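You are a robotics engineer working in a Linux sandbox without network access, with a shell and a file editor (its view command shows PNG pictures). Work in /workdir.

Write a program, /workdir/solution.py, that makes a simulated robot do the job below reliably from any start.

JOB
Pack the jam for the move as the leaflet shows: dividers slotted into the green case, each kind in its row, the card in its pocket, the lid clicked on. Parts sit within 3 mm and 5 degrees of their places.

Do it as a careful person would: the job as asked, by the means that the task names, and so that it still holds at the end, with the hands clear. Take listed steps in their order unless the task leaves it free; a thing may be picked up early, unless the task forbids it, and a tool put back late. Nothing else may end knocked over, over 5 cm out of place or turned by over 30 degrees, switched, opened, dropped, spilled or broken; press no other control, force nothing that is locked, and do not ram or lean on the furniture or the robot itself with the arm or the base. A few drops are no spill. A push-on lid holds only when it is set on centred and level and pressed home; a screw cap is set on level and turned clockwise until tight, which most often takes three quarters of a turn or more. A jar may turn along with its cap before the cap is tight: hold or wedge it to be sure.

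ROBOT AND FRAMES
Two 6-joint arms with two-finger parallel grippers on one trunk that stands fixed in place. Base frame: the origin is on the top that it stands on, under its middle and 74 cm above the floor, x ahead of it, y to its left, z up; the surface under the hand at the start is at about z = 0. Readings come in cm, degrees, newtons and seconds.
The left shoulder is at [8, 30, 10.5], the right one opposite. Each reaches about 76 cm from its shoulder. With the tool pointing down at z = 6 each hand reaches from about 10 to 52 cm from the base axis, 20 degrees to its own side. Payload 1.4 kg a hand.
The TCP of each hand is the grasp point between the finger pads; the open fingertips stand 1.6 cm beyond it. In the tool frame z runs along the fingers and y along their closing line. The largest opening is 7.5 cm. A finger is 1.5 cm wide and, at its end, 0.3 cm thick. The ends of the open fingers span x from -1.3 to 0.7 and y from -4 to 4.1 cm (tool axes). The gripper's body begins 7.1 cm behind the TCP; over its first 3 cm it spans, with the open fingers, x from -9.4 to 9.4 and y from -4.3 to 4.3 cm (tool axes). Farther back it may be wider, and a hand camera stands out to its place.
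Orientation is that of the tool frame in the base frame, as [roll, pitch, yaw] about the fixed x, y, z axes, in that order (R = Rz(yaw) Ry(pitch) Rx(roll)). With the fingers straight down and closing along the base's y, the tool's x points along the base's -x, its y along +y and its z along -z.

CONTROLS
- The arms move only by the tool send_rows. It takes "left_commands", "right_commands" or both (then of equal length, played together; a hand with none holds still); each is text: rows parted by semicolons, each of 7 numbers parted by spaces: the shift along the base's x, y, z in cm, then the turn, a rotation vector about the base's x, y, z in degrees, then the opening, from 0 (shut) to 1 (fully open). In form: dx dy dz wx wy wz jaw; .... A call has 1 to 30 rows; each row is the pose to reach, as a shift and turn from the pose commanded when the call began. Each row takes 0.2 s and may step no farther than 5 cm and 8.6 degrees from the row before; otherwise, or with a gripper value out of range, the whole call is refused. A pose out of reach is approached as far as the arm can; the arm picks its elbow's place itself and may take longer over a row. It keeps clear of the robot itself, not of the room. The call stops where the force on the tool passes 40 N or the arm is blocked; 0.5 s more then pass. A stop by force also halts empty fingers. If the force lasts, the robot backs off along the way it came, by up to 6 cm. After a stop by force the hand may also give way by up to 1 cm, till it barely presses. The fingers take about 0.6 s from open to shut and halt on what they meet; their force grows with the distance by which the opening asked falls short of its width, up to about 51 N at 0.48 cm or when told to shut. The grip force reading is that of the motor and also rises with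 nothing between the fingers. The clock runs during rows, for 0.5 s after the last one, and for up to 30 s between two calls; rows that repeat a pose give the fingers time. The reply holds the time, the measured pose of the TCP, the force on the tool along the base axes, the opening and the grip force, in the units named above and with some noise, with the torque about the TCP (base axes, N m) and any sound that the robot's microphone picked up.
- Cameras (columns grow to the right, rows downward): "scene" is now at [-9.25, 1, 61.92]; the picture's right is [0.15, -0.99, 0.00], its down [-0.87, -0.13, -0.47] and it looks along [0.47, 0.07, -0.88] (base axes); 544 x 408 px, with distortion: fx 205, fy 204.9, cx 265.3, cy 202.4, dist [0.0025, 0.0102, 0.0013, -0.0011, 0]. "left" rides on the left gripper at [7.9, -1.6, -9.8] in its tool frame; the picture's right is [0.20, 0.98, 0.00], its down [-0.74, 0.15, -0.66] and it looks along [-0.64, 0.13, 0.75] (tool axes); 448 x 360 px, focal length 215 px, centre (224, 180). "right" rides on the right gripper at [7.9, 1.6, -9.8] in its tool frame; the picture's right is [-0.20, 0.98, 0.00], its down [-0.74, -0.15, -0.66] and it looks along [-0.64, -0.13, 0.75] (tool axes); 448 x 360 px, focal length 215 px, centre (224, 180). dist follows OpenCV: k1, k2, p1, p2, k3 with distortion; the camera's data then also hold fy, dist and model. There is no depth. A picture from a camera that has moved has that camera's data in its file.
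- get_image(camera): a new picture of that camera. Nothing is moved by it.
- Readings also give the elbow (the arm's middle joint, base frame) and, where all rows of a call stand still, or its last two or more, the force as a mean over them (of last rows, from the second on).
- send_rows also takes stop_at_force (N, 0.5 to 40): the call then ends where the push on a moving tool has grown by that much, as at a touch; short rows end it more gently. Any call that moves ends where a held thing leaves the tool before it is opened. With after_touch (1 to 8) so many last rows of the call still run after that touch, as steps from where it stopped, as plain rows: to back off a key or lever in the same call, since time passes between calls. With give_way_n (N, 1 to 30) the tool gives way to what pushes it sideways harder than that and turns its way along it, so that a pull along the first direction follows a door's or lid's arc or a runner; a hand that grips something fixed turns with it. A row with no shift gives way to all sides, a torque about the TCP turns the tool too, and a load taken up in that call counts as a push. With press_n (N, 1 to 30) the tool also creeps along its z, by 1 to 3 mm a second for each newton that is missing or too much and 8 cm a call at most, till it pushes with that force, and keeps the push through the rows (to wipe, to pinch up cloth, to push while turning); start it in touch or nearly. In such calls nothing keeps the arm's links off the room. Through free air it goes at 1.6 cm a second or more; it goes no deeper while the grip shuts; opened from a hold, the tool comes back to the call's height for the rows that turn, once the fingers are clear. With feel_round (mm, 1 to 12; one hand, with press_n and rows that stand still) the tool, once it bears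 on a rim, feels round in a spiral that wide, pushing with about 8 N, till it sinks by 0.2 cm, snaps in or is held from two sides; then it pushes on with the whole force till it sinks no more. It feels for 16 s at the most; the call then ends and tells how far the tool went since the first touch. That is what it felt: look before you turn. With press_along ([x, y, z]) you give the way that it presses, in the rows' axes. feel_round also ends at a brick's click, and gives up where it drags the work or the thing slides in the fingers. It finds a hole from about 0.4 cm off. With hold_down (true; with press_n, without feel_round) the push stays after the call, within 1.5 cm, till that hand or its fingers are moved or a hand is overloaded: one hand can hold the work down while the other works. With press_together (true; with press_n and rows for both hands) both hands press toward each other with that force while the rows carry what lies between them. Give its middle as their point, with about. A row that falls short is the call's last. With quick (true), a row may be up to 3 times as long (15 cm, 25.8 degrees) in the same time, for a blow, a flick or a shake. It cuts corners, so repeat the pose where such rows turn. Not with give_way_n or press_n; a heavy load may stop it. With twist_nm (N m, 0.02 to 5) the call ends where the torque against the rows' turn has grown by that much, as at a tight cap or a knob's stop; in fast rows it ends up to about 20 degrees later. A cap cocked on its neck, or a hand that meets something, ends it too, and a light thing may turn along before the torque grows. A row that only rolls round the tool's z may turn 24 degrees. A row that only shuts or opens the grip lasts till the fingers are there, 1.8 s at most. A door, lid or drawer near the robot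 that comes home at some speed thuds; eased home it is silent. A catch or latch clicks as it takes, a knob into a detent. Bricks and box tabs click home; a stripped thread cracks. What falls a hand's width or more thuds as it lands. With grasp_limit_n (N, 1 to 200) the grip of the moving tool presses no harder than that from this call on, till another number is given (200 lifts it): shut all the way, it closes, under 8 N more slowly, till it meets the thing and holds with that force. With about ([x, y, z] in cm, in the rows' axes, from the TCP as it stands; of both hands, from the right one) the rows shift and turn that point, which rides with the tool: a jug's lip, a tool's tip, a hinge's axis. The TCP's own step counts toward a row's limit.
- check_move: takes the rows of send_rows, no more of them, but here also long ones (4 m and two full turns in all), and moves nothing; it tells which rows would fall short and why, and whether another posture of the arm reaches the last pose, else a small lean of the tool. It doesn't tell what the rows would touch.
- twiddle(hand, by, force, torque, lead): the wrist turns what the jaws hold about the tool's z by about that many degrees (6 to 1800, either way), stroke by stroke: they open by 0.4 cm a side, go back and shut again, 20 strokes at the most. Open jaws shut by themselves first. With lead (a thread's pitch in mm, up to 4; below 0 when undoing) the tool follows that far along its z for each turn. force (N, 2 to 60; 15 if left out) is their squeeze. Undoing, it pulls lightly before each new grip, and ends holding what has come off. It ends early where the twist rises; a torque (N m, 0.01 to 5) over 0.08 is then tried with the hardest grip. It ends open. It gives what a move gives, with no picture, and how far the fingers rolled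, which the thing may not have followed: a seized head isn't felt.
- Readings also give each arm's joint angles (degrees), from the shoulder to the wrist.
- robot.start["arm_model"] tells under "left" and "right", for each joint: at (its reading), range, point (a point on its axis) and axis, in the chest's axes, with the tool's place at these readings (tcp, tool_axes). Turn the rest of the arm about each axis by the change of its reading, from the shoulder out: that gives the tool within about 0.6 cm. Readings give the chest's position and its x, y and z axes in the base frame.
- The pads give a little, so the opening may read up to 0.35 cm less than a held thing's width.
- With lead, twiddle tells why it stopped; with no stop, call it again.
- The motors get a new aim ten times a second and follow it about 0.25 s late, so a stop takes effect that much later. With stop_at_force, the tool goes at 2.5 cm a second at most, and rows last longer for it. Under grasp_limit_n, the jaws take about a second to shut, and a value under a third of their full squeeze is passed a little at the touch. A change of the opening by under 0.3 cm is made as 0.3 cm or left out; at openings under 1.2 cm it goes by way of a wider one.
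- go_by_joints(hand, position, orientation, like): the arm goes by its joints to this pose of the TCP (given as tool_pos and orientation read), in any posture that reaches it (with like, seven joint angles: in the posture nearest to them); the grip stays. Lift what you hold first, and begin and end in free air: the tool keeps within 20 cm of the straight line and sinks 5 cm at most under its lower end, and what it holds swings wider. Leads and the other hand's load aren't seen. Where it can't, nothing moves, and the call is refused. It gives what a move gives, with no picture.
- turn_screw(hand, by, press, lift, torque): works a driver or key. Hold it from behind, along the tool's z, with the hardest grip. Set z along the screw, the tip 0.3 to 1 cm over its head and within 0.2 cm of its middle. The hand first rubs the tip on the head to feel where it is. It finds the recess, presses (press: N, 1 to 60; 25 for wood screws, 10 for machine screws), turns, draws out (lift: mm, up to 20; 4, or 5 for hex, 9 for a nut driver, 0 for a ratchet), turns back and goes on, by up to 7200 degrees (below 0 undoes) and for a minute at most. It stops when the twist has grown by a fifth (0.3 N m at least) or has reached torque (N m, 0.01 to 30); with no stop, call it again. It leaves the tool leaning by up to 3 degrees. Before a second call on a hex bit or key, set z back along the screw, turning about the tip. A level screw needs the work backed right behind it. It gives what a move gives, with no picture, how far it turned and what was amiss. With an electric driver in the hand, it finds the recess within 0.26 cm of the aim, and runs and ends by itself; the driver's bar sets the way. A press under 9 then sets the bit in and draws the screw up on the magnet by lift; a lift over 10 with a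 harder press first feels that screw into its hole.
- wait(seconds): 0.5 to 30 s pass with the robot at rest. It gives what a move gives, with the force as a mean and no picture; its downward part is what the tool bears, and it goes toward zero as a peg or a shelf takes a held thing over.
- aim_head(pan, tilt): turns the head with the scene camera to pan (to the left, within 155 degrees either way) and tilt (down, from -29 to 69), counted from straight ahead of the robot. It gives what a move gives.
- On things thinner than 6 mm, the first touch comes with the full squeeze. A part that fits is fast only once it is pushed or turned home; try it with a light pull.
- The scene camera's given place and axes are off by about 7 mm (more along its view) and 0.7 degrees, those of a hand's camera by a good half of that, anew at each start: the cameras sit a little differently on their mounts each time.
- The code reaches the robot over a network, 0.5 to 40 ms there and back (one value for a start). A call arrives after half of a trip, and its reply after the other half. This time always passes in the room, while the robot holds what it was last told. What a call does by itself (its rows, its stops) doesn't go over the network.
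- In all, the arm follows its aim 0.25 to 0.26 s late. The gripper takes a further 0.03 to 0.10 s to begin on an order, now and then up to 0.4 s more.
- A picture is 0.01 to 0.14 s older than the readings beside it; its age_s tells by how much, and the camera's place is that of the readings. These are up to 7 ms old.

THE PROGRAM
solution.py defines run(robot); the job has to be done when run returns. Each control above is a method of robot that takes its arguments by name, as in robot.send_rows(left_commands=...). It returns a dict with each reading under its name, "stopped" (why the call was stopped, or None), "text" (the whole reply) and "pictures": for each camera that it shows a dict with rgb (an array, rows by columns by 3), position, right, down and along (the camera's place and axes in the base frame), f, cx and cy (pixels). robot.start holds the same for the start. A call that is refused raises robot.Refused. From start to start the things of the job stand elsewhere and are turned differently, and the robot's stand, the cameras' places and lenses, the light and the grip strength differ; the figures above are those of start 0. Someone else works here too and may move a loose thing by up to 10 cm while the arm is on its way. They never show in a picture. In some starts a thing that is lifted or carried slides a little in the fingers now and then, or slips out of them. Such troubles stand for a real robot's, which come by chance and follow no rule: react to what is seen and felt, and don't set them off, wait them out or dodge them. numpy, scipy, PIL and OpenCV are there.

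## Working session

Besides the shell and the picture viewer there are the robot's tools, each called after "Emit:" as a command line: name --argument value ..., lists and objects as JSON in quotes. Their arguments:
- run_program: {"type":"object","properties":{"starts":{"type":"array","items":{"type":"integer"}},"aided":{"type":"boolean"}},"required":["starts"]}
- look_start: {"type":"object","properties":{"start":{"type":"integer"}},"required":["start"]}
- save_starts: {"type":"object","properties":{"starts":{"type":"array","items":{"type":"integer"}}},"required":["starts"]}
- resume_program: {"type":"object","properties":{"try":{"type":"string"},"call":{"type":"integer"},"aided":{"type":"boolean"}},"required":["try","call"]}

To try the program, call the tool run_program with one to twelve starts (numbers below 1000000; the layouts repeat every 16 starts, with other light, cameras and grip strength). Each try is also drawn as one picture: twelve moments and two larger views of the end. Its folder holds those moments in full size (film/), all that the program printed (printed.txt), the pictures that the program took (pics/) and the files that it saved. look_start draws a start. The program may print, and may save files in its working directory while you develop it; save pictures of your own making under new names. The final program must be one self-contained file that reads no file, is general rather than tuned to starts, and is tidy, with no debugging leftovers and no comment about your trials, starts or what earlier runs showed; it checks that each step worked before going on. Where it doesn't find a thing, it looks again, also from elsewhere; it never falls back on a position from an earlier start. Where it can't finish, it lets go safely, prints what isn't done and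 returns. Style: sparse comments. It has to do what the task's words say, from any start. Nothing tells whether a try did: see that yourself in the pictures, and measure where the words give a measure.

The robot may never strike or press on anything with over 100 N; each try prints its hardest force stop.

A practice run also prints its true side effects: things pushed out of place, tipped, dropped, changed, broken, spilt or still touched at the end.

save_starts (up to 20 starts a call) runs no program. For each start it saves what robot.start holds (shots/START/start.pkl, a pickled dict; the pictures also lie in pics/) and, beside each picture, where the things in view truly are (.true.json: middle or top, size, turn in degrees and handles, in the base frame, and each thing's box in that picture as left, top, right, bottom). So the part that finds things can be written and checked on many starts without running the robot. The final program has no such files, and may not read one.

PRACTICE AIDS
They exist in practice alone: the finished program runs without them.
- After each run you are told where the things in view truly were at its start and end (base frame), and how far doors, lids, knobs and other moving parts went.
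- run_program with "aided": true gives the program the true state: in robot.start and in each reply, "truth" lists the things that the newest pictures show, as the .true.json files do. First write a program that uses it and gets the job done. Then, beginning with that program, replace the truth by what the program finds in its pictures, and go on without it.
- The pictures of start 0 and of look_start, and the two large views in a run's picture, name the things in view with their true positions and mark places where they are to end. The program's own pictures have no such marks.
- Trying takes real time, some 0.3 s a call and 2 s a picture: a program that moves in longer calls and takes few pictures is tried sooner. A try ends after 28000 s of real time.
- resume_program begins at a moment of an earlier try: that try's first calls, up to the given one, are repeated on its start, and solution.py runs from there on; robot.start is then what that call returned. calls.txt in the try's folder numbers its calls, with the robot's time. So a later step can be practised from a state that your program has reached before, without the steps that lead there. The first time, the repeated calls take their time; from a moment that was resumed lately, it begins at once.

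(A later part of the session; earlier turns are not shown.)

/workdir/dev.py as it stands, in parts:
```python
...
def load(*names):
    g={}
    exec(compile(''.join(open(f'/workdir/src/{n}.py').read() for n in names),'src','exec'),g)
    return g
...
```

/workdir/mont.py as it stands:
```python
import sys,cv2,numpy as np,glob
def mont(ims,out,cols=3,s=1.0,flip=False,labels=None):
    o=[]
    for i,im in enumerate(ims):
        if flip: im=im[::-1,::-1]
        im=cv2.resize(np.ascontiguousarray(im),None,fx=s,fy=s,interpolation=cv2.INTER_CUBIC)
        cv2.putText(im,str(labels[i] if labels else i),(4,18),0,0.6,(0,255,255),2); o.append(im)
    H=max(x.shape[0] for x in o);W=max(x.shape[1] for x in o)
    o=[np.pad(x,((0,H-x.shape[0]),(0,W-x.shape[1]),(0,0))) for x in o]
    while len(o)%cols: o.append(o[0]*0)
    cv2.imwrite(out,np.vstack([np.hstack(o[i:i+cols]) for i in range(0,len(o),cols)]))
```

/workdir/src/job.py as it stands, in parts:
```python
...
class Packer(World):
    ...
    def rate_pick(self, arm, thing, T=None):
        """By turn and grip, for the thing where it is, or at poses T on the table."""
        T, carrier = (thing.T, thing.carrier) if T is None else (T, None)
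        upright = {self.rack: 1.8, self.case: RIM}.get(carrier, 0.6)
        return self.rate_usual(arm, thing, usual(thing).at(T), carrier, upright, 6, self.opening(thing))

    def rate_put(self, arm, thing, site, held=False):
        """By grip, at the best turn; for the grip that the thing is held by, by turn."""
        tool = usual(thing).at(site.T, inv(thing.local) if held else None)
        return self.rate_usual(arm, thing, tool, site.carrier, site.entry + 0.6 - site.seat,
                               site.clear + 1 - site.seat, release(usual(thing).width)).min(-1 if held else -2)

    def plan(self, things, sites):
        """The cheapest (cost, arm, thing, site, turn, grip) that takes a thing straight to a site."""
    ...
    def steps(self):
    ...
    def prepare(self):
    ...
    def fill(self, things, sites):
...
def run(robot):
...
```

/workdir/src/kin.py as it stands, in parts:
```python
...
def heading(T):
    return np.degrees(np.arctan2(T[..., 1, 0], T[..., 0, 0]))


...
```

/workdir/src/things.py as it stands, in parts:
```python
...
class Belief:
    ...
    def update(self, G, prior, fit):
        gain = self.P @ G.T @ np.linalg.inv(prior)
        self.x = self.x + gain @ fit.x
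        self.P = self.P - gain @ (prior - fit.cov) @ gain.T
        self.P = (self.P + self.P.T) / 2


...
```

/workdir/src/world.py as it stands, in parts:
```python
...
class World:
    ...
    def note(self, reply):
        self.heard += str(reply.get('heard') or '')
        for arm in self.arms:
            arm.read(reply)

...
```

```bash
cd /workdir && cat replay.py | head -40; cat dev.py | head -50; grep -E "^PLAN|SURVEY|TROUBLE" runs/050_start149/debug.txt | head -12; for r in 048_start85 048_start101 048_start117 048_start133 046_start85 042_start69; do grep -E "^PLAN" runs/$r/debug.txt | head -5 | awk '{printf "%s %s; ", $2,$3}'; echo; done; ls runs/049_start149 runs/049_start149/pics | head -30; head -c 600 runs/049_start149/calls.txt
```

```text
# replays the hand pictures of runs; prints errors of the jar measurements (true - measured) along and across the line of sight
from dev import *
import re,os
from multiprocessing import Pool
g=load('kin','vis','things','arm','world','survey','strays','job','dbg'); globals().update(g)
exec(os.environ.get('PATCH',''),g)
def one(r):
    txt=open(f'runs/{r}/debug.txt').read().split('\n'); todo={}; n=0
    for s in txt:
        m=re.match(r'  (\d+) see (\w+)',s)
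        if m: n=int(m[1]); todo.setdefault(n,[]); m[2] not in todo[n] and todo[n].append(m[2])
        if s.startswith((' MISFIT',' DONE')) and 'jar' in s: todo[n].append(s.split()[0])
    c=min(int(f.split('_')[-1][:-4]) for f in glob.glob(f'runs/{r}/ckpt*')); d=pickle.load(open(f'runs/{r}/ckpt_{c}.pkl','rb'))
    L=[l for l in logs(r) if l['n']>c and l['tag']!='scene']; out=[]
    x,P=d['objs'][-1]['x'].copy(),d['objs'][-1]['P'].copy(); qs=[o['q_seen'] for o in d['objs'][17:19]]; loc={}
    for l in L:
        w=mkworld(g,l); own=w.belief.x.copy(); w.belief.x,w.belief.P=x,P
        for t in w.things:
            if norm(own[t.slot][:2]-x[t.slot][:2])>2.5: t.stand(flat(*own[t.slot]),(.5,.5,1))
        k=int(l['tag']=='right'); a=w.arms[k]; p=mkpic(g,l); p.arm=a
        w.belief.fade(a.slot[15:],0.9*np.exp(-norm(a.q-qs[k])/30),a.RIPPLE); qs[k]=a.q; p.T=a.T@a.mount; a.look=lambda: p
        jobs=todo.get(l['n'],[])
        try:
            if jobs[:1]==['case'] and not w.lid.carrier:
                if jobs[-1] in('MISFIT','DONE'):
                    j=min([j for j in w.jars if j.carrier],key=lambda j:norm(j.xy-apply(a.T,PAD)[:2])); t=tr_of(j,l['truth']); cs=tr_of(w.case,l['truth'])
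                    cell=np.round(apply(inv(w.case.T),j.T[:3,3])/CELL)*CELL; off,sh=w.misfit(a,j,Site(w.case,flat(cell[0],cell[1],0,FLOOR)))
                    if t and cs:
                        e=(apply(inv(truth_pose(cs)),t['centre'])-cell-off[:3])[:2]; los=apply(inv(w.case.T),j.T[:3,3])[:2]-apply(inv(w.case.T),p.T[:3,3])[:2]; los/=norm(los)
                        out.append((jobs[-1]=='DONE',*e,e@los,e@[-los[1],los[0]],sh,l['n']))
                else: w.follow_up(a,w.case)
            elif jobs[:1]==['rack']: w.follow_up(a,w.rack,2.4)
            elif jobs[:1] and jobs[0] in('cherry','peach','fig'):
                w.follow_up(a,min([j for j in w.jars if not j.carrier and j.known],key=lambda j:norm(j.xy-apply(a.T,PAD)[:2])),2.4)
        except Lost as e: print(r,l['n'],e)
        x,P=w.belief.x,w.belief.P
    return np.array(out)
runs=sys.argv[1:] or ['019_start%d'%i for i in (8,10,11,12,13,14,15)]
R=Pool(2).map(one,runs)
for r,A in zip(runs,R):
import pickle, json, glob, sys, numpy as np, cv2
from mont import mont
np.set_printoptions(precision=2,suppress=True,linewidth=170)
def load(*names):
    g={}
    exec(compile(''.join(open(f'/workdir/src/{n}.py').read() for n in names),'src','exec'),g)
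    return g
def gam(x,g=0.7): return (255*(np.clip(x,0,255)/255.)**g).astype(np.uint8)
def canvas(pic,s=2): return cv2.resize(gam(pic.rgb[:,:,::-1]),None,fx=s,fy=s,interpolation=cv2.INTER_CUBIC)
def dots(im,uv,col,s=2,r=1):
    for p in np.asarray(uv).reshape(-1,2):
        if np.abs(p).max()<5000: cv2.circle(im,tuple(np.rint(((p+0.5)*s-0.5)*16).astype(int)),int(r*16),col,-1,cv2.LINE_AA,4)
def logs(run):
    L=[l for f in sorted(glob.glob(f'/workdir/runs/{run}/log??.pkl')) for l in pickle.load(open(f,'rb'))]
    return L
def mkpic(g,l):
    p=g['Picture'].__new__(g['Picture']); p.__dict__.update(l['pic']); p.rgb=cv2.imdecode(p.rgb,1).astype(np.float32); p.hidden=cv2.imdecode(p.hidden,0); p.arm=None; return p
def mkworld(g,l=None,start=0):
    class Rb: pass
    Rb.start=pickle.load(open(f'/workdir/shots/{start}/start.pkl','rb')); w=g['Packer'](Rb())
    if l:
        s=l['state']; w.belief.x=s['x'].copy(); w.leaflet=s['leaflet']; w.sides=s.get('sides',w.sides); by={'case':w.case,'rack':w.rack,'left':w.arms[0],'right':w.arms[1],None:None,'table':g['Table']}
        for a,(q,wd,m,sl) in zip(w.arms,s['arms']): a.q,a.width,a.mount,a.slack=q,wd,m,sl
        for t,(k,T,c,loc,*fl) in zip(w.things,s["things"]):
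            t.known,t.seen,t.carrier,t.local=k,k,by[c],loc
            if c in('left','right'): by[c].held=t
    return w
def ckpt(g,run,n):
    d=pickle.load(open(f'/workdir/runs/{run}/ckpt_{n}.pkl','rb'))
    class Rb: pass
    Rb.start=dict(pickle.load(open('/workdir/shots/0/start.pkl','rb')),arm_model=d['model']); w=g['Packer'](Rb()); all_=w.things+w.arms
    for o,v in zip(all_+[w,w.belief],d['objs']):
        for k,x in v.items(): setattr(o,k,(all_+[g['Table']])[x[1]] if isinstance(x,tuple) and len(x)==2 and isinstance(x[0],str) else x)
    return w
 SURVEY [ 29.  -5. -11. -62.] [-79.  46.]  1.8/-2 3.7/-1 2.5/-2 0.6/ 1.9/ 1.0/ 1.0/ 1.2/ 2.5/ 0.7/ 0.7/ 2.7/
PLAN 1.2 right white divider (np.int64(0), np.int64(3)) t=94/92
PLAN 1.2 right white divider (np.int64(0), np.int64(3)) t=141/143
PLAN 1.2 right blue divider (np.int64(0), np.int64(3)) t=179/194
PLAN 1.4 right blue divider (np.int64(0), np.int64(3)) t=211/241
PLAN 1.8 right card (np.int64(0), np.int64(3)) t=246/290
PLAN 1.1 left cherry jar (np.int64(0), np.int64(6)) t=293/365
PLAN 1.3 right cherry jar (np.int64(4), np.int64(6)) t=344/433
PLAN 1.9 left cherry jar (np.int64(23), np.int64(8)) t=399/496
PLAN 1.0 right peach jar (np.int64(3), np.int64(6)) t=444/551
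PLAN 1.1 left peach jar (np.int64(23), np.int64(6)) t=497/613
PLAN 1.5 right peach jar (np.int64(6), np.int64(6)) t=543/665
1.2 right; 1.2 right; 1.2 right; 1.4 right; 1.8 right; 
1.2 right; 1.2 right; 1.2 right; 1.4 right; 1.8 right; 
1.2 right; 1.2 right; 1.2 right; 1.4 right; 1.8 right; 
1.2 right; 1.2 right; 1.2 right; 1.4 right; 1.8 right; 
1.2 right; 1.2 right; 1.2 right; 1.4 right; 1.8 right; 
1.2 right; 1.2 right; 1.1 right; 1.4 right; 1.8 right; 
runs/049_start149:
calls.txt
film
film.png
pics
printed.txt
solution.py

runs/049_start149/pics:
000_left.json
000_left.png
000_right.json
000_right.png
000_scene.json
000_scene.png
002_left.json
002_left.png
004_left.json
004_left.png
006_left.json
006_left.png
008_right.json
008_right.png
011_right.json
011_right.png
013_right.json
013_right.png
015_scene.json
015_scene.png
017_scene.json
1 0.9 s send_rows
2 1.0 s get_image
3 2.1 s send_rows
4 2.2 s get_image
5 3.3 s send_rows
6 3.3 s get_image
7 4.3 s send_rows
8 4.3 s get_image
9 5.5 s send_rows
10 5.5 s get_image
11 6.7 s send_rows
12 6.7 s get_image
13 8.4 s aim_head
14 8.5 s get_image
15 10.7 s aim_head
16 10.7 s get_image
17 12.3 s aim_head
18 12.3 s get_image
19 17.3 s send_rows
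20 21.2 s send_rows
21 25.0 s send_rows
22 28.5 s send_rows
23 28.5 s get_image
24 31.3 s send_rows
25 31.3 s get_image
26 33.5 s send_rows
27 33.5 s get_image
28 37.5 s send_rows
29 37.6 s get_image
30 39.5 s send_rows
31 39.6 s get_image
32 42.
```

```bash
cd /workdir && sed -n 1,215p src/arm.py; sed -n 1,62p src/job.py
```

```text
# ---------------------------------------------------------------- arms

PAD, TIP = np.array([-0.05, 0, 0.85]), np.array([0.45, 0, 1.55])


class Trouble(Exception):
    pass


class Lost(Trouble):
    def __init__(self, thing, how='is not where it was'):
        super().__init__('the %s %s' % (thing.name, how))
        self.thing = thing


def fingers(points, width):
    """Points of the +y finger, given from its pad, on both fingers."""
    points = np.add(points, [0, width / 2, 0])
    return np.vstack([points, points * [1, -1, 1]])


class Arm:
    """Moves one arm. Joint angles q are as read; poses are the best guess of the true ones."""
    STIFFNESS = np.array([80, 80, 80, 10, 10, 10])
    FRICTION = np.array([0.25, 0.25, 0.3, 0.3, 0.35, 0.45])
    PLAY = np.array([0.14, 0, 0, 0, 0.06, 0.03])
    RIPPLE = np.array([0.07, 0.08, 0.1, 0.15, 0.12, 0.15])
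    SHAKE = np.outer(np.linspace(0.6, 0, 6) * [1, -1, 1, -1, 1, -1], [1, 1, -1, 1, 1, 1])
    MOUNT = pose(Rotation.from_matrix([[-0.2028, -0.7385, -0.643], [0.9792, -0.153, -0.1332],
                                       [0, -0.6567, 0.7541]]).as_matrix(), [7.86, 1.62, -9.72])
    FINGER = np.array([(0.57, 0.28, 1.52), (0.6, 0.75, -1.23), (0.62, 2.53, -5.5), (0.62, 2.53, -7),
                       (0.32, 0.01, 1.55), (-0.98, -0.03, 0.97), (-5.67, 0.28, -4.22)])
    FINGER_SKIN = np.array([(0.45, 0.28, 1.5), (0.45, 0, 1.5), (-1, 0.35, 0.95), (0.6, 0.5, 0.2), (0.6, 0.75, -1.2),
                            (0.6, 1.3, -2.6), (0.6, 1.9, -4), (0.6, 2.5, -5.5), (-2, 0.5, -0.2), (-3.2, 0.8, -1.5),
                            (-4.4, 1.3, -2.9), (-5.7, 1.8, -4.2), (-2.5, 2, -4.5)])
    BODY = np.array([(x, y, -8.2, 2.2) for x in (-1.5, -7) for y in (-4, 0, 4)]
                    + [(-4.4, 0, -11.5, 4.5), (-4.4, 0, -16, 4), (3, 0, -11.5, 1.5)])

    # Detours: a height, and the share of the way toward a distance from the shoulder.
    ROUTES = [(0, 0, 28), (2, 0, 28), (4, 0, 28), (3, 0.5, 28), (7, 0, 28), (7, 0.5, 28), (7, 1, 28), (12, 0, 28),
              (12, 1, 28), (17, 1, 28), (4, 0.5, 18), (4, 1, 18)]

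    def __init__(self, world, name):
        self.world, self.name, self.belief = world, name, world.belief
        self.chain = Chain(world.robot.start['arm_model'][name])
        self.slot = self.belief.add(np.r_[np.zeros(12), 0.3, 0.15, 0.9, np.zeros(6)],
                                    np.r_[[4] * 6, [0.5] * 9, self.RIPPLE])
        self.mount = self.MOUNT
        if name == 'left':
            self.mount = np.diag([1, -1, 1, 1]) @ self.MOUNT @ np.diag([-1, 1, 1, 1])
        self.read(world.robot.start)
        self.aim, self.command, self.q_seen = self.chain.fk(self.q), self.q, self.q
        self.jaw, self.squeeze, self.held, self.held_width = 1.0, 200, None, 0.0
        self.slack, self.bias, self.lift, self.failures = np.zeros(6), np.zeros(6), 0.0, []

    def read(self, reply):
        R = Rotation.from_euler('xyz', reply[self.name + '_orientation'], degrees=True).as_matrix()
        self.q = self.chain.ik(pose(R, reply[self.name + '_tool_pos']))
        self.width, self.force = reply[self.name + '_width'], np.array(reply[self.name + '_force'])

    # The true joint angles differ from the readings by offsets, slopes, sag and a local ripple.

    def error(self, q, x=None):
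        x = self.belief.x[self.slot] if x is None else x
        T, joints = self.chain.links(q)
        reach = norm((joints - self.chain.base)[..., :2])
        mass = 0.82 * reach[..., 3] + 0.18 * norm((T[..., :3, 3] - self.chain.base)[..., :2])
        lever = np.stack([mass + 0.6 * reach[..., 1], mass - reach[..., 1], mass - reach[..., 2]], -1)
        sag = (x[..., 12:15] * lever / [40, 25, 8]) @ np.eye(6)[1:4]
        return x[..., :6] + x[..., 6:12] * (q - [0, 10, 90, 70, 0, 0]) / 60 + sag + x[..., 15:]

    def true_q(self, x=None):
        return self.q + self.error(self.q, x) - self.PLAY * self.slack

    @property
    def T(self):
        return self.chain.fk(self.true_q())

    def forward(self, q):
        return self.chain.links(q + self.error(q))

    def solve(self, T):
        q = self.chain.ik(T)
        return q - self.error(q - self.belief.x[self.slot[:6]])

    def solve_leaning(self, T, pivot, margin=1.5, most=45):
        """Joint angles for poses T, leant outward about `pivot` (tool frame) as far as reach needs."""
        point = T[..., :3, :3] @ pivot + T[..., :3, 3]
        away = point - self.chain.base
        bearing = spin(2, np.degrees(np.arctan2(away[..., 1], away[..., 0])))[..., None, :, :]
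        leans = most * np.linspace(0, 1, 16) ** 2
        R = bearing @ spin(1, -leans) @ np.swapaxes(bearing, -1, -2) @ T[..., None, :3, :3]
        q = self.solve(pose(R, point[..., None, :] - R @ pivot))
        ok = self.chain.margin(q) > margin
        first = ok.argmax(-1)
        return (np.take_along_axis(q, first[..., None, None], -2)[..., 0, :],
                np.where(ok.any(-1), leans[first], np.inf))

    def hand(self, width):
        """Centres and radii of spheres that stand for the hand, in the tool frame."""
        tips = fingers(self.FINGER_SKIN, width)
        hand = np.vstack([np.c_[tips, np.zeros(len(tips))], self.BODY, np.r_[self.mount[:3, 3] + [0.4, 0, -0.8], 1.9]])
        return hand[:, :3], hand[:, 3]

    def spheres(self, q, width):
        """Centres and radii for the hand, then the same for the upper arm, the forearm and the wrist."""
        (T, joints), (hand, radii) = self.forward(q), self.hand(width)
        steps = np.linspace(0, 1, 5)[:, None]
        links = np.concatenate([joints[..., i:i + 1, :] * (1 - steps) + joints[..., i + 1:i + 2, :] * steps
                                for i in range(3)], -2)
        return apply(T, hand), radii, links, 4.5

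    def clearance(self, q, width=None, ignore=(), load=None, floor=0.0):
        """Least distance of the arm and its load (points in the tool frame) from everything else."""
        hand, radii, links, thickness = self.spheres(q, self.width if width is None else width)
        if load is not None:
            hand = np.concatenate([hand, apply(self.forward(q)[0], load)], -2)
            radii = np.r_[radii, np.zeros(len(load))]
        own = norm(hand[..., None, :] - links[..., None, :4, :]).min(-1) - thickness - 1
        room = np.minimum(np.minimum(self.world.room(hand, ignore, self), own), hand[..., 2] - floor) - radii
        far = self.world.room(links[..., 3:, :], ignore, self) - thickness
        return np.minimum(room.min(-1), far.min(-1))

    def cramp(self, q):
        """A cost for postures that fold the camera toward the upper arm, where the robot may stop short."""
        T, joints = self.forward(q)
        upper = np.linspace(joints[..., 0, :], joints[..., 1, :], 9)
        return np.maximum(9.5 - norm(upper - (T @ self.mount)[..., :3, 3]).min(0), 0)

    def strain(self, q):
        """How awkward postures are; infinite at the joints' limits."""
        margin = self.chain.margin(q)
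        return np.where(margin > 2, 4 / np.maximum(margin, 2) + (q[..., 4] / 30) ** 2 + (q[..., 5] / 127) ** 2, np.inf)

    def misgiving(self, tool):
        """An extra cost for tool poses like those at which a grasp has failed."""
        return sum(6 * np.exp(-(((tool - T) / [1, 1, 1, 5]) ** 2).sum((-1, -2))) for T in self.failures)

    def load(self):
        return apply(self.held.local, self.held.skin) if self.held else None

    # Motion

    def give(self, q):
        """How far the soft joints yield to each newton that the pads bear, in degrees."""
        height = (self.chain.fk(q[..., None, :] + np.eye(7, 6) * 1e-3) @ np.r_[PAD, 1])[..., 2]
        return np.degrees(np.degrees(height[..., :6] - height[..., 6:]) * 10 / self.STIFFNESS)

    def send(self, path, lift=None):
        """Commands rows of joint angles and upward forces; returns why the robot stopped, if it did."""
        lift = np.full(len(path), self.lift) if lift is None else lift
        aims = np.clip(path + self.give(path) * lift[:, None], self.chain.lo + 0.3, self.chain.hi - 0.3)
        for chunk in np.array_split(np.arange(len(path)), -(-len(path) // 20)):
            part, poses, before = path[chunk], moved(self.chain.fk(aims[chunk]), self.bias), self.q
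            rows = np.c_[gap(self.aim, poses), np.full(len(part), self.jaw)]
            text = '; '.join(' '.join('%.3f' % value for value in row) for row in rows)
            reply = self.world.robot.send_rows(**{self.name + '_commands': text})
            self.world.note(reply)
            for step in np.diff(np.vstack([before, part[:-3], self.q]), axis=0):
                self.slack = np.clip(self.slack + step / np.maximum(self.PLAY, 0.05), -1, 1)
            stop = reply['stopped'] or next((key for key in reply if 'out of reach' in key), None)
            if stop:
                self.aim, self.command, self.bias = self.chain.fk(self.q), self.q, np.zeros(6)
            else:
                self.aim, self.command = poses[-1], part[-1]
            for arm in self.world.arms:
                told = arm is self and 'left the tool' in (stop or '')
                if arm.held and (told or arm.width < max(arm.held_width - 0.6, 0.07)):
                    raise Lost(arm.drop(), 'slipped out of the fingers')
            if stop:
                return stop
        return None

    def drop(self):
        thing, self.held, self.lift = self.held, None, 0.0
        thing.lose()
        self.open_to(self.width + 1.4)
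        return thing

    def follow(self, waypoints, speed):
        """Eases through joint waypoints, leading each joint by its friction."""
        knots = np.vstack([self.command, waypoints])
        fine = np.linspace(0, len(knots) - 1, 30 * len(knots))
        dense = np.stack([np.interp(fine, np.arange(len(knots)), column) for column in knots.T], 1)
        poses = self.chain.fk(dense)
        steps = gap(poses[:-1], poses[1:])
        length = np.r_[0, np.cumsum(np.maximum(norm(steps[:, :3]), norm(steps[:, 3:]) / 1.8) / speed + 1e-9)]
        rows = np.arange(int(length[-1]) + 3)
        pace = np.cumsum(np.minimum(np.minimum(rows + 1, len(rows) - rows), 2.5))
        path = np.stack([np.interp(pace / pace[-1] * length[-1], length, column) for column in dense.T], 1)
        trend = path - np.vstack([self.q, self.q, self.q, path])[:len(path)]
        return self.send(path + (self.FRICTION + self.PLAY) * np.tanh(trend / 0.1))

    def line(self, T, pivot=np.zeros(3), speed=2.0):
        """Takes `pivot` (tool frame) straight to its place at pose T, leaning only where it must."""
        start = self.T @ pose(p=pivot)
        step = gap(start, T @ pose(p=pivot))
        parts = np.linspace(0, 1, int(norm(step[:3]) + norm(step[3:]) / 5) + 2)[1:]
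        poses = np.array([moved(start, step * part) for part in parts]) @ pose(p=-pivot)
        path, lean = self.solve_leaning(poses, pivot)
        if np.isinf(lean).any():
            raise Trouble('the %s arm is at the end of its reach' % self.name)
        return self.follow(path, speed)

    def short_of(self, q):
        return norm(gap(self.chain.fk(self.q), self.chain.fk(q)) / [1, 1, 1, 3, 3, 3]) > 0.6

    def realign(self):
        """After a stop the robot's own aim is uncertain; in free air it is where the shaken arm comes to rest."""
        if self.short_of(self.command) and not self.send(self.command + self.SHAKE):
            self.aim = moved(self.aim, gap(self.chain.fk(self.command), self.chain.fk(self.q)))
            self.follow([self.command], 1.0)



# ---------------------------------------------------------------- handling

class Grips:
    """Ways to hold a thing: poses of the pads in its frame, and the turns that leave the thing alike.

    The fingers close along its y, or from edge to edge in the directions `across`: then gently, and the
    last `sink` of the way may be barred by what it lies on.
    """

    def __init__(self, name, points, width, opening, leans, best=None, across=None):
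        sides = [np.eye(3)] if across is None else spin(1, across) @ spin(0, 90)
        ways = list(itertools.product(sides, points, leans))
        pads = np.array([pose(side @ spin(1, -lean) @ DOWN, point) for side, point, lean in ways])
        if best is None:
            cost = 4 - np.tanh(apply(inv(pads), [UP * BULK[name][0][2] / 2])[:, 0, 0] / 2)
            cost += 0 if across is None else np.array([(lean / 22) ** 4 for _, _, lean in ways])
        else:
            cost = ((np.array(leans) - best) / 20) ** 2
        body = apply(pads, Arm.BODY[:, :3] - PAD)
        free = (distance(body, np.eye(4), BULK[name][0]) - Arm.BODY[:, 3]).min(1) > 0.5
        self.pads, self.tool, self.cost = pads[free], pads[free] @ pose(p=-PAD), cost[free]
        self.width, self.opening, self.usual = width, opening, best is not None
        self.squeeze, self.sink = (200, 0.0) if across is None else (8, 1.1)
        self.turns = flat(0, 0, np.arange(0, 360, 15 if name in KINDS else 180))

    def at(self, T, tool=None):
        """Tool poses, by turn and grip, for the thing at poses T."""
        return T[..., None, None, :, :] @ self.turns[:, None] @ (self.tool if tool is None else tool)


def all_grips(name):
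    """The usual grips from above come first; the others are for a thing that lies askew."""
    leans, round_about, aslant = range(-15, 36, 5), range(0, 360, 20), range(-30, 46, 15)
    if name == 'lid':
        return [Grips(name, [(0, 0, 4.5)], 1.6, 4.0, leans, 0)]
    if name == 'card':
        return [Grips(name, [(2, 0, 6)], 0.3, 2.0, leans, -8),
                Grips(name, patch((-2, 2), (1.2, 5.6)), 0.3, 2.0, round_about),
                Grips(name, [(0, 0, 2.4)], 6.4, 7.5, aslant, across=(90, -90))]
    if name in KINDS:
        return [Grips(name, [(0, 0, 6.3)], 4.5, 6.2, range(-15, 56, 5), 5),
                Grips(name, [(0, 0, 6.3)], 4.5, 5.2, range(-30, 31, 10)),
                Grips(name, [(0, 0, 3.0)], 4.9, 6.6, range(40, 321, 10))]
    return [Grips(name, [(-1.3, 0, 3.3)], 0.3, 2.0, leans, -5),
            Grips(name, patch((-7.3, -5.5, 5.5, 7.3), (1.1, 3.3)), 0.3, 2.0, round_about),
            Grips(name, patch((-7, -5, 5, 7), [2.2]), 4.4, 5.8, aslant, across=(0, 180))]


GRIPS = {name: all_grips(name) for name in WEIGHTS}


def usual(thing):
    return GRIPS[thing.name][0]


def release(width):
    """An opening that just lets go of a width."""
    return max(width + 0.7, 1.4)
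```

```bash
cd /workdir && sed -n 215,330p src/arm.py; cat runs/049_start149/pics/023_*.json; echo; cat runs/049_start149/pics/014_scene.json runs/049_start149/pics/015_scene.json 2>/dev/null; ls runs/049_start149/pics | grep png | tr '\n' ' '
```

```text
    def settle(self, T, pivot=np.zeros(3), within=0.08, tries=4):
        """Shakes the joints free of their friction until the readings put the tool at T."""
        goal = self.solve_leaning(T, pivot)[0]
        want = self.chain.fk(goal)
        if self.short_of(goal):
            self.line(T, pivot)
        for attempt in range(tries + 1):
            now = self.chain.fk(self.q - self.PLAY * self.slack)
            off = norm(gap(now @ pose(p=pivot), want @ pose(p=pivot)) * [1, 1, 0.6, 0.1, 0.1, 0.13])
            if off < within or attempt == tries:
                return off
            self.bias = self.bias + np.clip(0.7 * gap(now, want), -0.3, 0.3) * (attempt > 0)
            self.send(goal + self.SHAKE)

    def travel(self, goal):
        """Goes to joint angles by the shortest of some lifted routes that keeps clear."""
        def lifted(q, height, pull, radius):
            T = self.forward(q)[0]
            inward = (self.chain.base - T[:3, 3]) * [1, 1, 0]
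            T = pose(p=UP * height + inward * pull * (1 - radius / norm(inward))) @ T
            via, lean = self.solve_leaning(T, np.zeros(3), 3)
            return via if np.isfinite(lean) else q

        best, load, ignore = (-np.inf, None), self.load(), [self.held]
        ends = self.clearance(np.array([self.q, goal]), None, ignore, load, JAR_TOP)
        for route in self.ROUTES:
            knots = np.array([self.q, lifted(self.q, *route), lifted(goal, *route), goal])
            path = np.vstack([np.linspace(a, b, n) for a, b, n in zip(knots, knots[1:], (6, 40, 6))])
            tips = self.forward(path)[0][:, :3, 3]
            wanted = np.minimum(2.0, np.minimum(ends[0] - 0.2 + 0.2 * norm(tips - tips[0]),
                                                ends[1] - 0.2 + 0.2 * norm(tips - tips[-1])))
            spare = (self.clearance(path, None, ignore, load, JAR_TOP) - wanted).min()
            if spare > best[0]:
                best = spare, knots
            if spare >= 0:
                break
        if best[0] < -1.2:
            raise Trouble('the %s arm has no free way' % self.name)
        self.bias = np.zeros(6)
        stop = self.follow(best[1][1:], 3.0 if self.held else 4.0)
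        if stop:
            raise Trouble('the %s arm was stopped: %s' % (self.name, stop))
        self.realign()

    def open_to(self, width, squeeze=200):
        limit = {'grasp_limit_n': squeeze} if squeeze != self.squeeze else {}
        self.jaw, self.squeeze = min(width / 7.5, 1.0), squeeze
        rows = '; '.join(['0 0 0 0 0 0 %.3f' % self.jaw] * 2)
        self.world.note(self.world.robot.send_rows(**{self.name + '_commands': rows}, **limit))

    def parking(self, bearing=100):
        """Out of the way; a load stays over the table."""
        T = flat(*self.chain.base[:2], np.linspace(bearing, 0, 11) * self.chain.side) @ pose(DOWN, (24, 0, 14))
        safe = self.world.on_table(T[:, :3, 3], 11) | (not self.held) | (np.arange(11) == 10)
        return np.clip(self.solve(T[safe.argmax()]), self.chain.lo + 3, self.chain.hi - 3)

    def park(self, bearing=100):
        if np.abs(self.parking(bearing) - self.q).max() > 8:
            self.travel(self.parking(bearing))

    # The hand camera

    def calibrate_camera(self):
        """Finds how the camera sits on its mount from the fingers' edges at three openings."""
        start, prior, x = self.mount, np.diag([0.35, 0.35, 0.5, 0.35, 0.35, 0.35]) ** 2, np.zeros(6)
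        near = -self.chain.side
        for width in (7.5, 4.2, 1.6):
            self.open_to(width)
            pic = self.world.picture(self.name)
            edges = [(a, b, n, side) for a, b, n in ((0, 1, 12), (1, 2, 24)) for side in (1, -1)]
            edges += [(6, 5, 24, -near), (5, 4, 3, -near)] * (width > 3.5) + [(6, 5, 24, near)] * (width > 7)
            points, ways = [], []
            for a, b, n, side in edges:
                a, b = (self.FINGER[[a, b]] + [0, self.width / 2, 0]) * [1, side, 1]
                points.append(a + np.linspace(0.12, 0.88, n)[:, None] * (b - a))
                ways.append(np.tile((b - a) / norm(b - a) * side, (n, 1)))
            points, ways = np.vstack(points), np.vstack(ways)

            def place(y):
                return inv(start @ twist(x + y))

            fit = Fit(pic, lambda y, _: [(dark, points, picture_normals(pic, place(y), points, ways)[1])],
                      place, prior, (25, 20, 14, 10, 5, 3, 2) if not x.any() else (6, 3, 2))
            if fit.share > 0.5:
                x, prior = x + fit.x, fit.cov + np.eye(6) * 1e-5
        self.mount = start @ twist(x)
        return x.any()

    def look(self):
        """A picture from the hand, with the gripper masked."""
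        pic = self.world.picture(self.name)
        self.belief.fade(self.slot[15:], 0.9 * np.exp(-norm(self.q - self.q_seen) / 30), self.RIPPLE)
        self.q_seen, pic.T, pic.arm = self.q, self.T @ self.mount, self
        pic.hidden[283:] = 1
        F = self.FINGER
        for part in ([F[0], F[1], F[4], F[5], F[0] * [1, 0, 1], F[1] * [1, 0, 1], F[5] + [0, 0.35, 0], (-3, 0, -1.3)],
                     [F[1], F[2], F[3], F[6], F[1] * [1, 0, 1], F[3] * [1, 0, 1], (-3, 0, -1.3), (-5.7, 1.5, -5)]):
            for finger in np.split(fingers(part, self.width), 2):
                pic.hide(apply(inv(self.mount), finger), 2)
        return pic

{"position": [-11.2, 5.69, 62.23], "right": [0.7646, -0.6445, 0.0], "down": [-0.5461, -0.6479, -0.531], "along": [0.3422, 0.406, -0.8474], "f": 247.5, "cx": 265.3, "cy": 202.4, "fy": 247.3, "dist": [0.0025, 0.0102, 0.0013, -0.0011, 0], "model": "radial", "age_s": 0.034}000_left.png 000_right.png 000_scene.png 002_left.png 004_left.png 006_left.png 008_right.png 011_right.png 013_right.png 015_scene.png 017_scene.png 019_scene.png 026_left.png 028_left.png 031_left.png 033_left.png 036_left.png 038_left.png 041_left.png 046_scene.png 048_scene.png 050_scene.png 054_right.png 057_right.png 059_right.png 062_right.png 064_right.png 066_right.png 069_right.png 073_scene.png 075_scene.png 077_scene.png 081_right.png 083_right.png 086_right.png 089_right.png 093_right.png 096_right.png 102_right.png 109_right.png 115_right.png 121_scene.png 123_scene.png 125_scene.png 127_scene.png 129_scene.png 131_scene.png 133_scene.png 135_scene.png 137_scene.png 139_scene.png 141_scene.png 143_scene.png 145_scene.png 147_scene.png 149_scene.png cat: 'runs/049_start149/pics/023_*.json': No such file or directory
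```

```bash
cd /workdir && cat src/survey.py
```

```text
    # The scene camera

    def scene_pictures(self):
        pictures = []
        for pan in (50, -50, 0):
            self.note(self.robot.aim_head(pan=pan, tilt=58))
            pictures.append(self.picture('scene'))
            pictures[-1].T = pictures[-1].T @ self.head
            self.mask_arms(pictures[-1])
        return pictures

    def mask_arms(self, pic):
        cube = np.array([(x, y, z) for x in (-1, 1) for y in (-1, 1) for z in (-1, 1)]) * 0.75
        pieces = [([UP * 2], 5), ([UP * 2, (-10, 0, 35)], 2.5)]
        for arm in self.arms:
            hand, radii, links, thickness = arm.spheres(arm.q, arm.width)
            pieces += [([arm.chain.base + UP * 3, links[0]], thickness), (links[:5], thickness),
                       (links[5:10], thickness), ([links[9], hand[radii.argmax()]], thickness), (hand, 2)]
        for centres, radius in pieces:
            points = apply(inv(pic.T), (np.array(centres)[:, None] + cube * radius).reshape(-1, 3))
            if points[:, 2].min() > 3:
                pic.hide(points, 1)

    def table_grid(self, step):
        x, y = np.meshgrid(np.arange(*self.DEPTH, step), np.arange(-90, 90, step), indexing='ij')
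        return np.stack([x, y, 0 * x], -1)

    def plan_view(self, pictures, key, grid):
        """A colour at the grid's points: the mean of the pictures that show them, else nan."""
        total = count = 0
        for pic in pictures:
            uv = pic.pixels(grid)
            seen = pic.shows(uv)
            total, count = total + key(pic.sample(uv)) * seen, count + seen
        return np.where(count > 0, total / np.maximum(count, 1), np.nan)

    def find_table(self, pictures):
        """Its sides are where the wood ends; the leaflet's foot is a straight step from wood to pale card."""
        grid = self.table_grid(0.5)
        wood = np.nan_to_num(self.plan_view(pictures, lambda c: ramp(chroma(c)[1], -0.13, -0.22), grid), nan=0.5)
        across = cv2.blur(wood, (80, 1))
        step = cv2.blur(np.roll(across, 3, 0) - np.roll(across, -3, 0), (1, 3))
        i, j = np.unravel_index(np.where(np.abs(grid[..., 0] - 48) < 13, step, -1).argmax(), step.shape)
        sides = np.convolve(wood[i + 4:i + 16].mean(0), np.r_[[1] * 10, [-1] * 89, [1] * 10], 'same')
        j = np.where(np.abs(np.arange(len(sides)) - j) < 40, sides, -np.inf).argmax()
        self.leaflet = grid[i, j, 0] - 0.5, grid[i, j, 1], 23.0
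        tint, span = self.plan_view(pictures, lambda c: chroma(c)[1], grid), 2 * self.WIDTH
        step = np.clip(np.nan_to_num(tint[:, 6:] - tint[:, :-6]), -0.12, 0.12).mean(0)
        self.sides = grid[0, 3 + (step[span:] - step[:-span]).argmax(), 1] + np.array([0, self.WIDTH])

    def on_table(self, points, margin=0.0):
        limits = np.c_[self.DEPTH, self.sides]
        return ((points[..., :2] > limits[0] + margin) & (points[..., :2] < limits[1] - margin)).all(-1)

    def in_the_open(self, pic, points):
        """Whether points are over the table and not behind the leaflet."""
        x, y, half = self.leaflet
        foot = pic.on_plane(pic.pixels(points), 0.0)
        behind = (points[..., 0] > x - 2) & (np.abs(points[..., 1] - y) < half - 3 + 0.15 * (foot[..., 0] - x))
        return self.on_table(points) & ~behind

    def seeds(self, pictures, key, height, size):
        grid = self.table_grid(0.5) + UP * height
        amount = np.nan_to_num(self.plan_view(pictures, key, grid)) * self.in_the_open(pictures[-1], grid)
        amount = cv2.GaussianBlur(amount, (0, 0), size)
        for _ in range(3):
            point = grid.reshape(-1, 3)[amount.argmax()]
            amount *= norm(grid - point) > 8
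            yield point[:2]

    def without_known(self, pictures):
        """The pictures with everything masked that has been accounted for."""
        pictures = [copy.deepcopy(pic) for pic in pictures]
        for pic in pictures:
            for thing in self.present():
                points = apply(inv(pic.T) @ thing.T, thing.hull)
                if points[:, 2].min() > 10 and thing is not self.rack:
                    pic.hide(points, 1)
        return pictures

    def best_view(self, pictures, thing):
        """The picture that shows a thing best; of equal ones, the latest."""
        views = [p.pixels(apply(thing.T, thing.skin)) for p in pictures]
        return pictures[np.argmax([p.shows(uv, 10).sum() - norm(uv - p.centre).mean() / 300 + 0.01 * i
                                   for i, (p, uv) in enumerate(zip(pictures, views))])]

    def hidden(self, pictures, thing):
        pic = self.best_view(pictures, thing)
        return pic.shows(pic.pixels(apply(thing.T, thing.skin))).mean() < 0.9

    def gone(self, pictures, thing):
        pic = self.best_view(pictures, thing)
        score = self.search(pic, thing, thing.T, 1.5, 0.3, (-3, 0, 3))[0]
        return score < self.MARKS[thing.name][-1] and not self.hidden(pictures, thing)

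    def seek(self, pictures, thing):
        """Finds an upright thing where its colour shows, or near where it was last."""
        key, height, size, period, enough = self.MARKS[thing.name]
        last, turns, best = thing.T, np.arange(0, period, 7.5), (enough, None)
        thing.known = False
        pictures = self.without_known(pictures)
        seeds = list(self.seeds(pictures, key, height, size))
        if thing.seen:
            seeds += [last[:2, 3] + (x, y) for x in (-8, 0, 8) for y in (-8, 0, 8)]
            turns = heading(last) + np.arange(-45, 46, 7.5)
        for seed in seeds:
            thing.stand(flat(*seed), (1, 1, 4))
            pic = self.best_view(pictures, thing)
            spot = self.search(pic, thing, thing.T, 4.2, 0.6, turns, 30)[1]
            score, spot = self.search(pic, thing, spot, 0.9, 0.3, np.arange(-6, 7, 2), 30)
            if score > best[0]:
                best = score, spot @ flat(*self.scene_fit(pic, thing, spot).x)
        thing.stand(last if best[1] is None else best[1], (0.7, 0.7, 3))
        thing.known = best[1] is not None
        thing.seen |= thing.known

    def scene_fit(self, pic, thing, spot):
        def place(y):
            return inv(pic.T) @ spot @ flat(*y)

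        return Fit(pic, lambda y, _: self.outlines(pic, thing, place(y)), place, np.diag([0.3, 0.3, 16]), (3, 2))

    def pocket_evidence(self, pic):
        """For each side of the case, how much green shows where a pocket would stand out."""
        pocket = np.array([(x, y, z) for x in range(-3, 4) for y, z in ((-10.6, 2.8), (-10.5, 1.5), (-10.2, 2.9))])
        T, evidence = inv(pic.T) @ self.case.T, np.zeros(4)
        for side in range(4):
            uv = pic.project(apply(T @ flat(0, 0, 90 * side), pocket))
            bare = np.isinf(self.case.shapes[0].depth(T @ flat(0, 0, 90 * side + 180), pic.rays(uv)))
            evidence[side] = ((green(pic.sample(uv[:, None])[:, 0]) - 0.55) * (bare & pic.shows(uv))).sum()
        return evidence

    def turn_to_pocket(self, evidence):
        self.pocket = self.pocket + evidence
        self.belief.x[self.case.slot[2]] += 90 * self.pocket.argmax()
        self.pocket = np.roll(self.pocket, -self.pocket.argmax())

    def calibrate_head(self, pictures):
        """How the scene camera sits on the head, from the case as the hands have measured it."""
        x, prior = np.zeros(6), np.diag([0.7, 0.7, 1.2, 0.7, 0.7, 0.7]) ** 2
        for pic in pictures:
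            def place(y):
                return inv(pic.T @ twist(x + y)) @ self.case.T

            fit = Fit(pic, lambda y, _: self.outlines(pic, self.case, place(y)), place, prior, (10, 6, 3, 2))
            if fit.share > 0.5:
                x, prior = x + fit.x, fit.cov + np.diag([0.1] * 3 + [0.15] * 3) ** 2
        return twist(x)

    def cap_scores(self, pic, key, grid):
        """How much each point looks like the middle of a cap that ends on its far side."""
        image = key(pic.rgb).astype(np.float32)
        away = (grid - pic.T[:3, 3]) * [1, 1, 0]
        away /= norm(away)[..., None] + 1e-6
        side = np.cross(UP, away)

        def ring(radius, angles):
            uv = [pic.pixels(grid + radius * (np.cos(a) * away + np.sin(a) * side)) for a in np.radians(angles)]
            seen = np.array([pic.shows(u) for u in uv])
            total = (np.array([pic.sample(u, image) for u in uv]) * seen).sum(0)
            return total / np.maximum(seen.sum(0), 1), seen.mean(0)

        inside, seen = ring(1.65, range(0, 360, 30))
        outside, seen_outside = ring(2.85, range(-100, 101, 25))
        return (0.8 * inside + 0.2 * ring(0, [0])[0] - outside) * (seen > 0.7) * (seen_outside > 0.6)

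    def find_jars(self, pictures):
        grid = self.table_grid(0.4) + UP * JAR_TOP
        allowed = self.in_the_open(pictures[-1], grid)
        for thing in [self.case] + self.plates:
            if thing in self.present():
                allowed &= distance(grid - UP * 4.5, thing.T, thing.bulk[0]) > 1.5
        for name, key in KINDS.items():
            score = np.max([self.cap_scores(pic, key, grid) for pic in pictures], 0) * allowed
            for jar in sorted((j for j in self.jars if j.name == name and not j.carrier), key=lambda j: not j.seen):
                if not jar.seen and score.max() > 0.75:
                    jar.stand(flat(*grid.reshape(-1, 3)[score.argmax(), :2]), (0.8, 0.8, 1))
                    jar.seen = True
                away = norm(grid[..., :2] - jar.xy)
                if jar.known and not self.hidden(pictures, jar) and (score * (away < 2)).max() < 0.5:
                    jar.lose()
                score *= (away > 4.4) | (not jar.known)

    def find_case(self, pictures):
        self.pocket = np.zeros(4)
        self.seek(pictures, self.case)
        if self.case.known:
            self.turn_to_pocket(sum(self.pocket_evidence(pic) for pic in pictures))

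    def survey(self, pictures):
        """Checks the things that are known and seeks those that must be upright."""
        stocked = any(plate.carrier is self.rack for plate in self.plates)
        for thing in [self.case] + [self.rack] * stocked + [self.lid] * (not self.lid.carrier):
            if thing.known and self.gone(pictures, thing):
                thing.lose()
            if not (thing.known or thing is self.lid and thing.seen):
                self.seek(pictures, thing)
        self.find_jars(pictures[-3:])
        self.find_jars(pictures)
        for thing in self.jars:
            if not thing.seen:
                self.seek(pictures, thing)
```

Emit:
save_starts --starts '[149]'

```text
shots/149: start.pkl, pics/000_scene.true.json, pics/000_right.true.json, pics/000_left.true.json
```

```bash
cd /workdir && cat > rerun.py <<'E'
# offline replay of an unaided try from its saved pictures: rerun.py RUN  (motions are taken as exact)
from dev import *
import os
from scipy.spatial.transform import Rotation as Ro
def fake(run, g):
    start=int(run.split('start')[1]); S=pickle.load(open(f'/workdir/shots/{start}/start.pkl','rb'))
    files=[f[:-4] for f in sorted(glob.glob(f'/workdir/runs/{run}/pics/*.png')) if not os.path.basename(f).startswith('000')]
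    def cam(j): return g['pose'](Ro.from_matrix(np.array([j['right'],j['down'],j['along']]).T).as_matrix(),j['position'])
    class Rb:
        start=S; Refused=KeyError; n=0; clock=0
        def __init__(s):
            s.T={a:g['pose'](Ro.from_euler('xyz',S[a+'_orientation'],degrees=True).as_matrix(),S[a+'_tool_pos']) for a in('left','right')}; s.wd={a:7.5 for a in s.T}
            s.M={a:g['inv'](s.T[a])@cam(S['pictures'][a]) for a in s.T}; s.aim=dict(s.T)
        def reply(s):
            r=dict(stopped=None,text='')
            for a,T in s.T.items(): r.update({a+'_orientation':Ro.from_matrix(T[:3,:3]).as_euler('xyz',degrees=True),a+'_tool_pos':T[:3,3],a+'_width':s.wd[a],a+'_force':[0,0,0]})
            return r
        def aim_head(s,**k): return s.reply()
        def send_rows(s,**k):
            for a in s.T:
                if a+'_commands' in k:
                    r=np.array(k[a+'_commands'].split(';')[-1].split(),float); s.T[a]=s.aim[a]=g['moved'](s.aim[a],r[:6]); s.wd[a]=r[6]*7.5 or s.shut()
            return s.reply()
        def shut(s): return 0.25
        def get_image(s,camera):
            f=next(f for f in files if f.endswith(camera)); s.last=f; del files[:files.index(f)+1]
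            j=json.load(open(f+'.json')); j['rgb']=cv2.imread(f+'.png')[:,:,::-1]
            if camera!='scene': s.T[camera]=cam(j)@g['inv'](s.M[camera]); s.w.note(s.reply())
            return dict(pictures={camera:j})
    rb=Rb(); rb.w=g['Packer'](rb); return rb.w
E
cat > t76.py <<'E'
from rerun import *
g=load('kin','vis','things','arm','world','survey','strays','job'); globals().update(g)
w=fake('049_start149',g); steps=list(w.steps())
def show():
    print(w.robot.last, 'leaflet',np.round(w.leaflet),'sides',w.sides)
    for t in w.things: print('  ',t.name,t.known,t.carrier and t.carrier.name,t.T[:3,3],'%.0f'%heading(t.T))
w.prepare(); show()
w.fill(*steps[0]); show()
print(w.plan(*steps[1])[0])
for a in w.arms: print(a.name,w.rate_pick(a,w.plates[1]).min(),w.rate_put(a,w.plates[1],steps[1][1][0]).min())
pickle.dump(0,open('/dev/null','wb'))
E
python t76.py
```

```text
/workdir/runs/049_start149/pics/077_scene leaflet [ 52. -14.  23.] sides [-79.  46.]
   case True None [ 26.75 -15.49   0.  ] -70
   rack True None [ 33.56 -39.67   0.  ] -8
   lid True None [ 38.58 -63.29   0.  ] -1
   white divider True rack [ 34.39 -33.73   0.8 ] -8
   white divider True rack [ 33.98 -36.7    0.8 ] -8
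   blue divider True rack [ 33.56 -39.67   0.8 ] -8
   blue divider True rack [ 33.15 -42.65   0.8 ] -8
   card True rack [ 32.74 -45.62   0.8 ] -8
   cherry jar True None [34.8  9.6  0. ] 0
   cherry jar True None [38.8 31.6  0. ] 0
   cherry jar True None [49.6 20.4  0. ] 0
   peach jar True None [34.8 22.8  0. ] 0
   peach jar True None [ 8.  11.2  0. ] 0
   peach jar True None [34.8  2.8  0. ] 0
   fig jar True None [47.2 -9.2  0. ] 0
   fig jar True None [46.  -0.4  0. ] 0
   fig jar True None [ 47.2 -23.2   0. ] 0
/workdir/runs/049_start149/pics/115_right leaflet [ 52. -14.  23.] sides [-79.  46.]
   case True None [ 26.91 -15.31   0.  ] -70
   rack True None [ 32.73 -39.01   0.  ] -8
   lid True None [ 38.58 -63.29   0.  ] -1
   white divider True case [ 29.69 -14.31   0.4 ] -70
   white divider True rack [ 33.15 -36.04   0.8 ] -8
   blue divider True rack [ 32.73 -39.01   0.8 ] -8
   blue divider True rack [ 32.3  -41.98   0.8 ] -8
   card True rack [ 31.88 -44.95   0.8 ] -8
   cherry jar True None [34.8  9.6  0. ] 0
   cherry jar True None [38.8 31.6  0. ] 0
   cherry jar True None [49.6 20.4  0. ] 0
   peach jar True None [34.8 22.8  0. ] 0
   peach jar True None [ 8.  11.2  0. ] 0
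   peach jar True None [34.8  2.8  0. ] 0
   fig jar True None [47.2 -9.2  0. ] 0
   fig jar True None [46.  -0.4  0. ] 0
   fig jar True None [ 47.2 -23.2   0. ] 0
1.1936016818312232
left inf 0.1981684826631135
right 0.3523805963145109 0.6957103985277583
```

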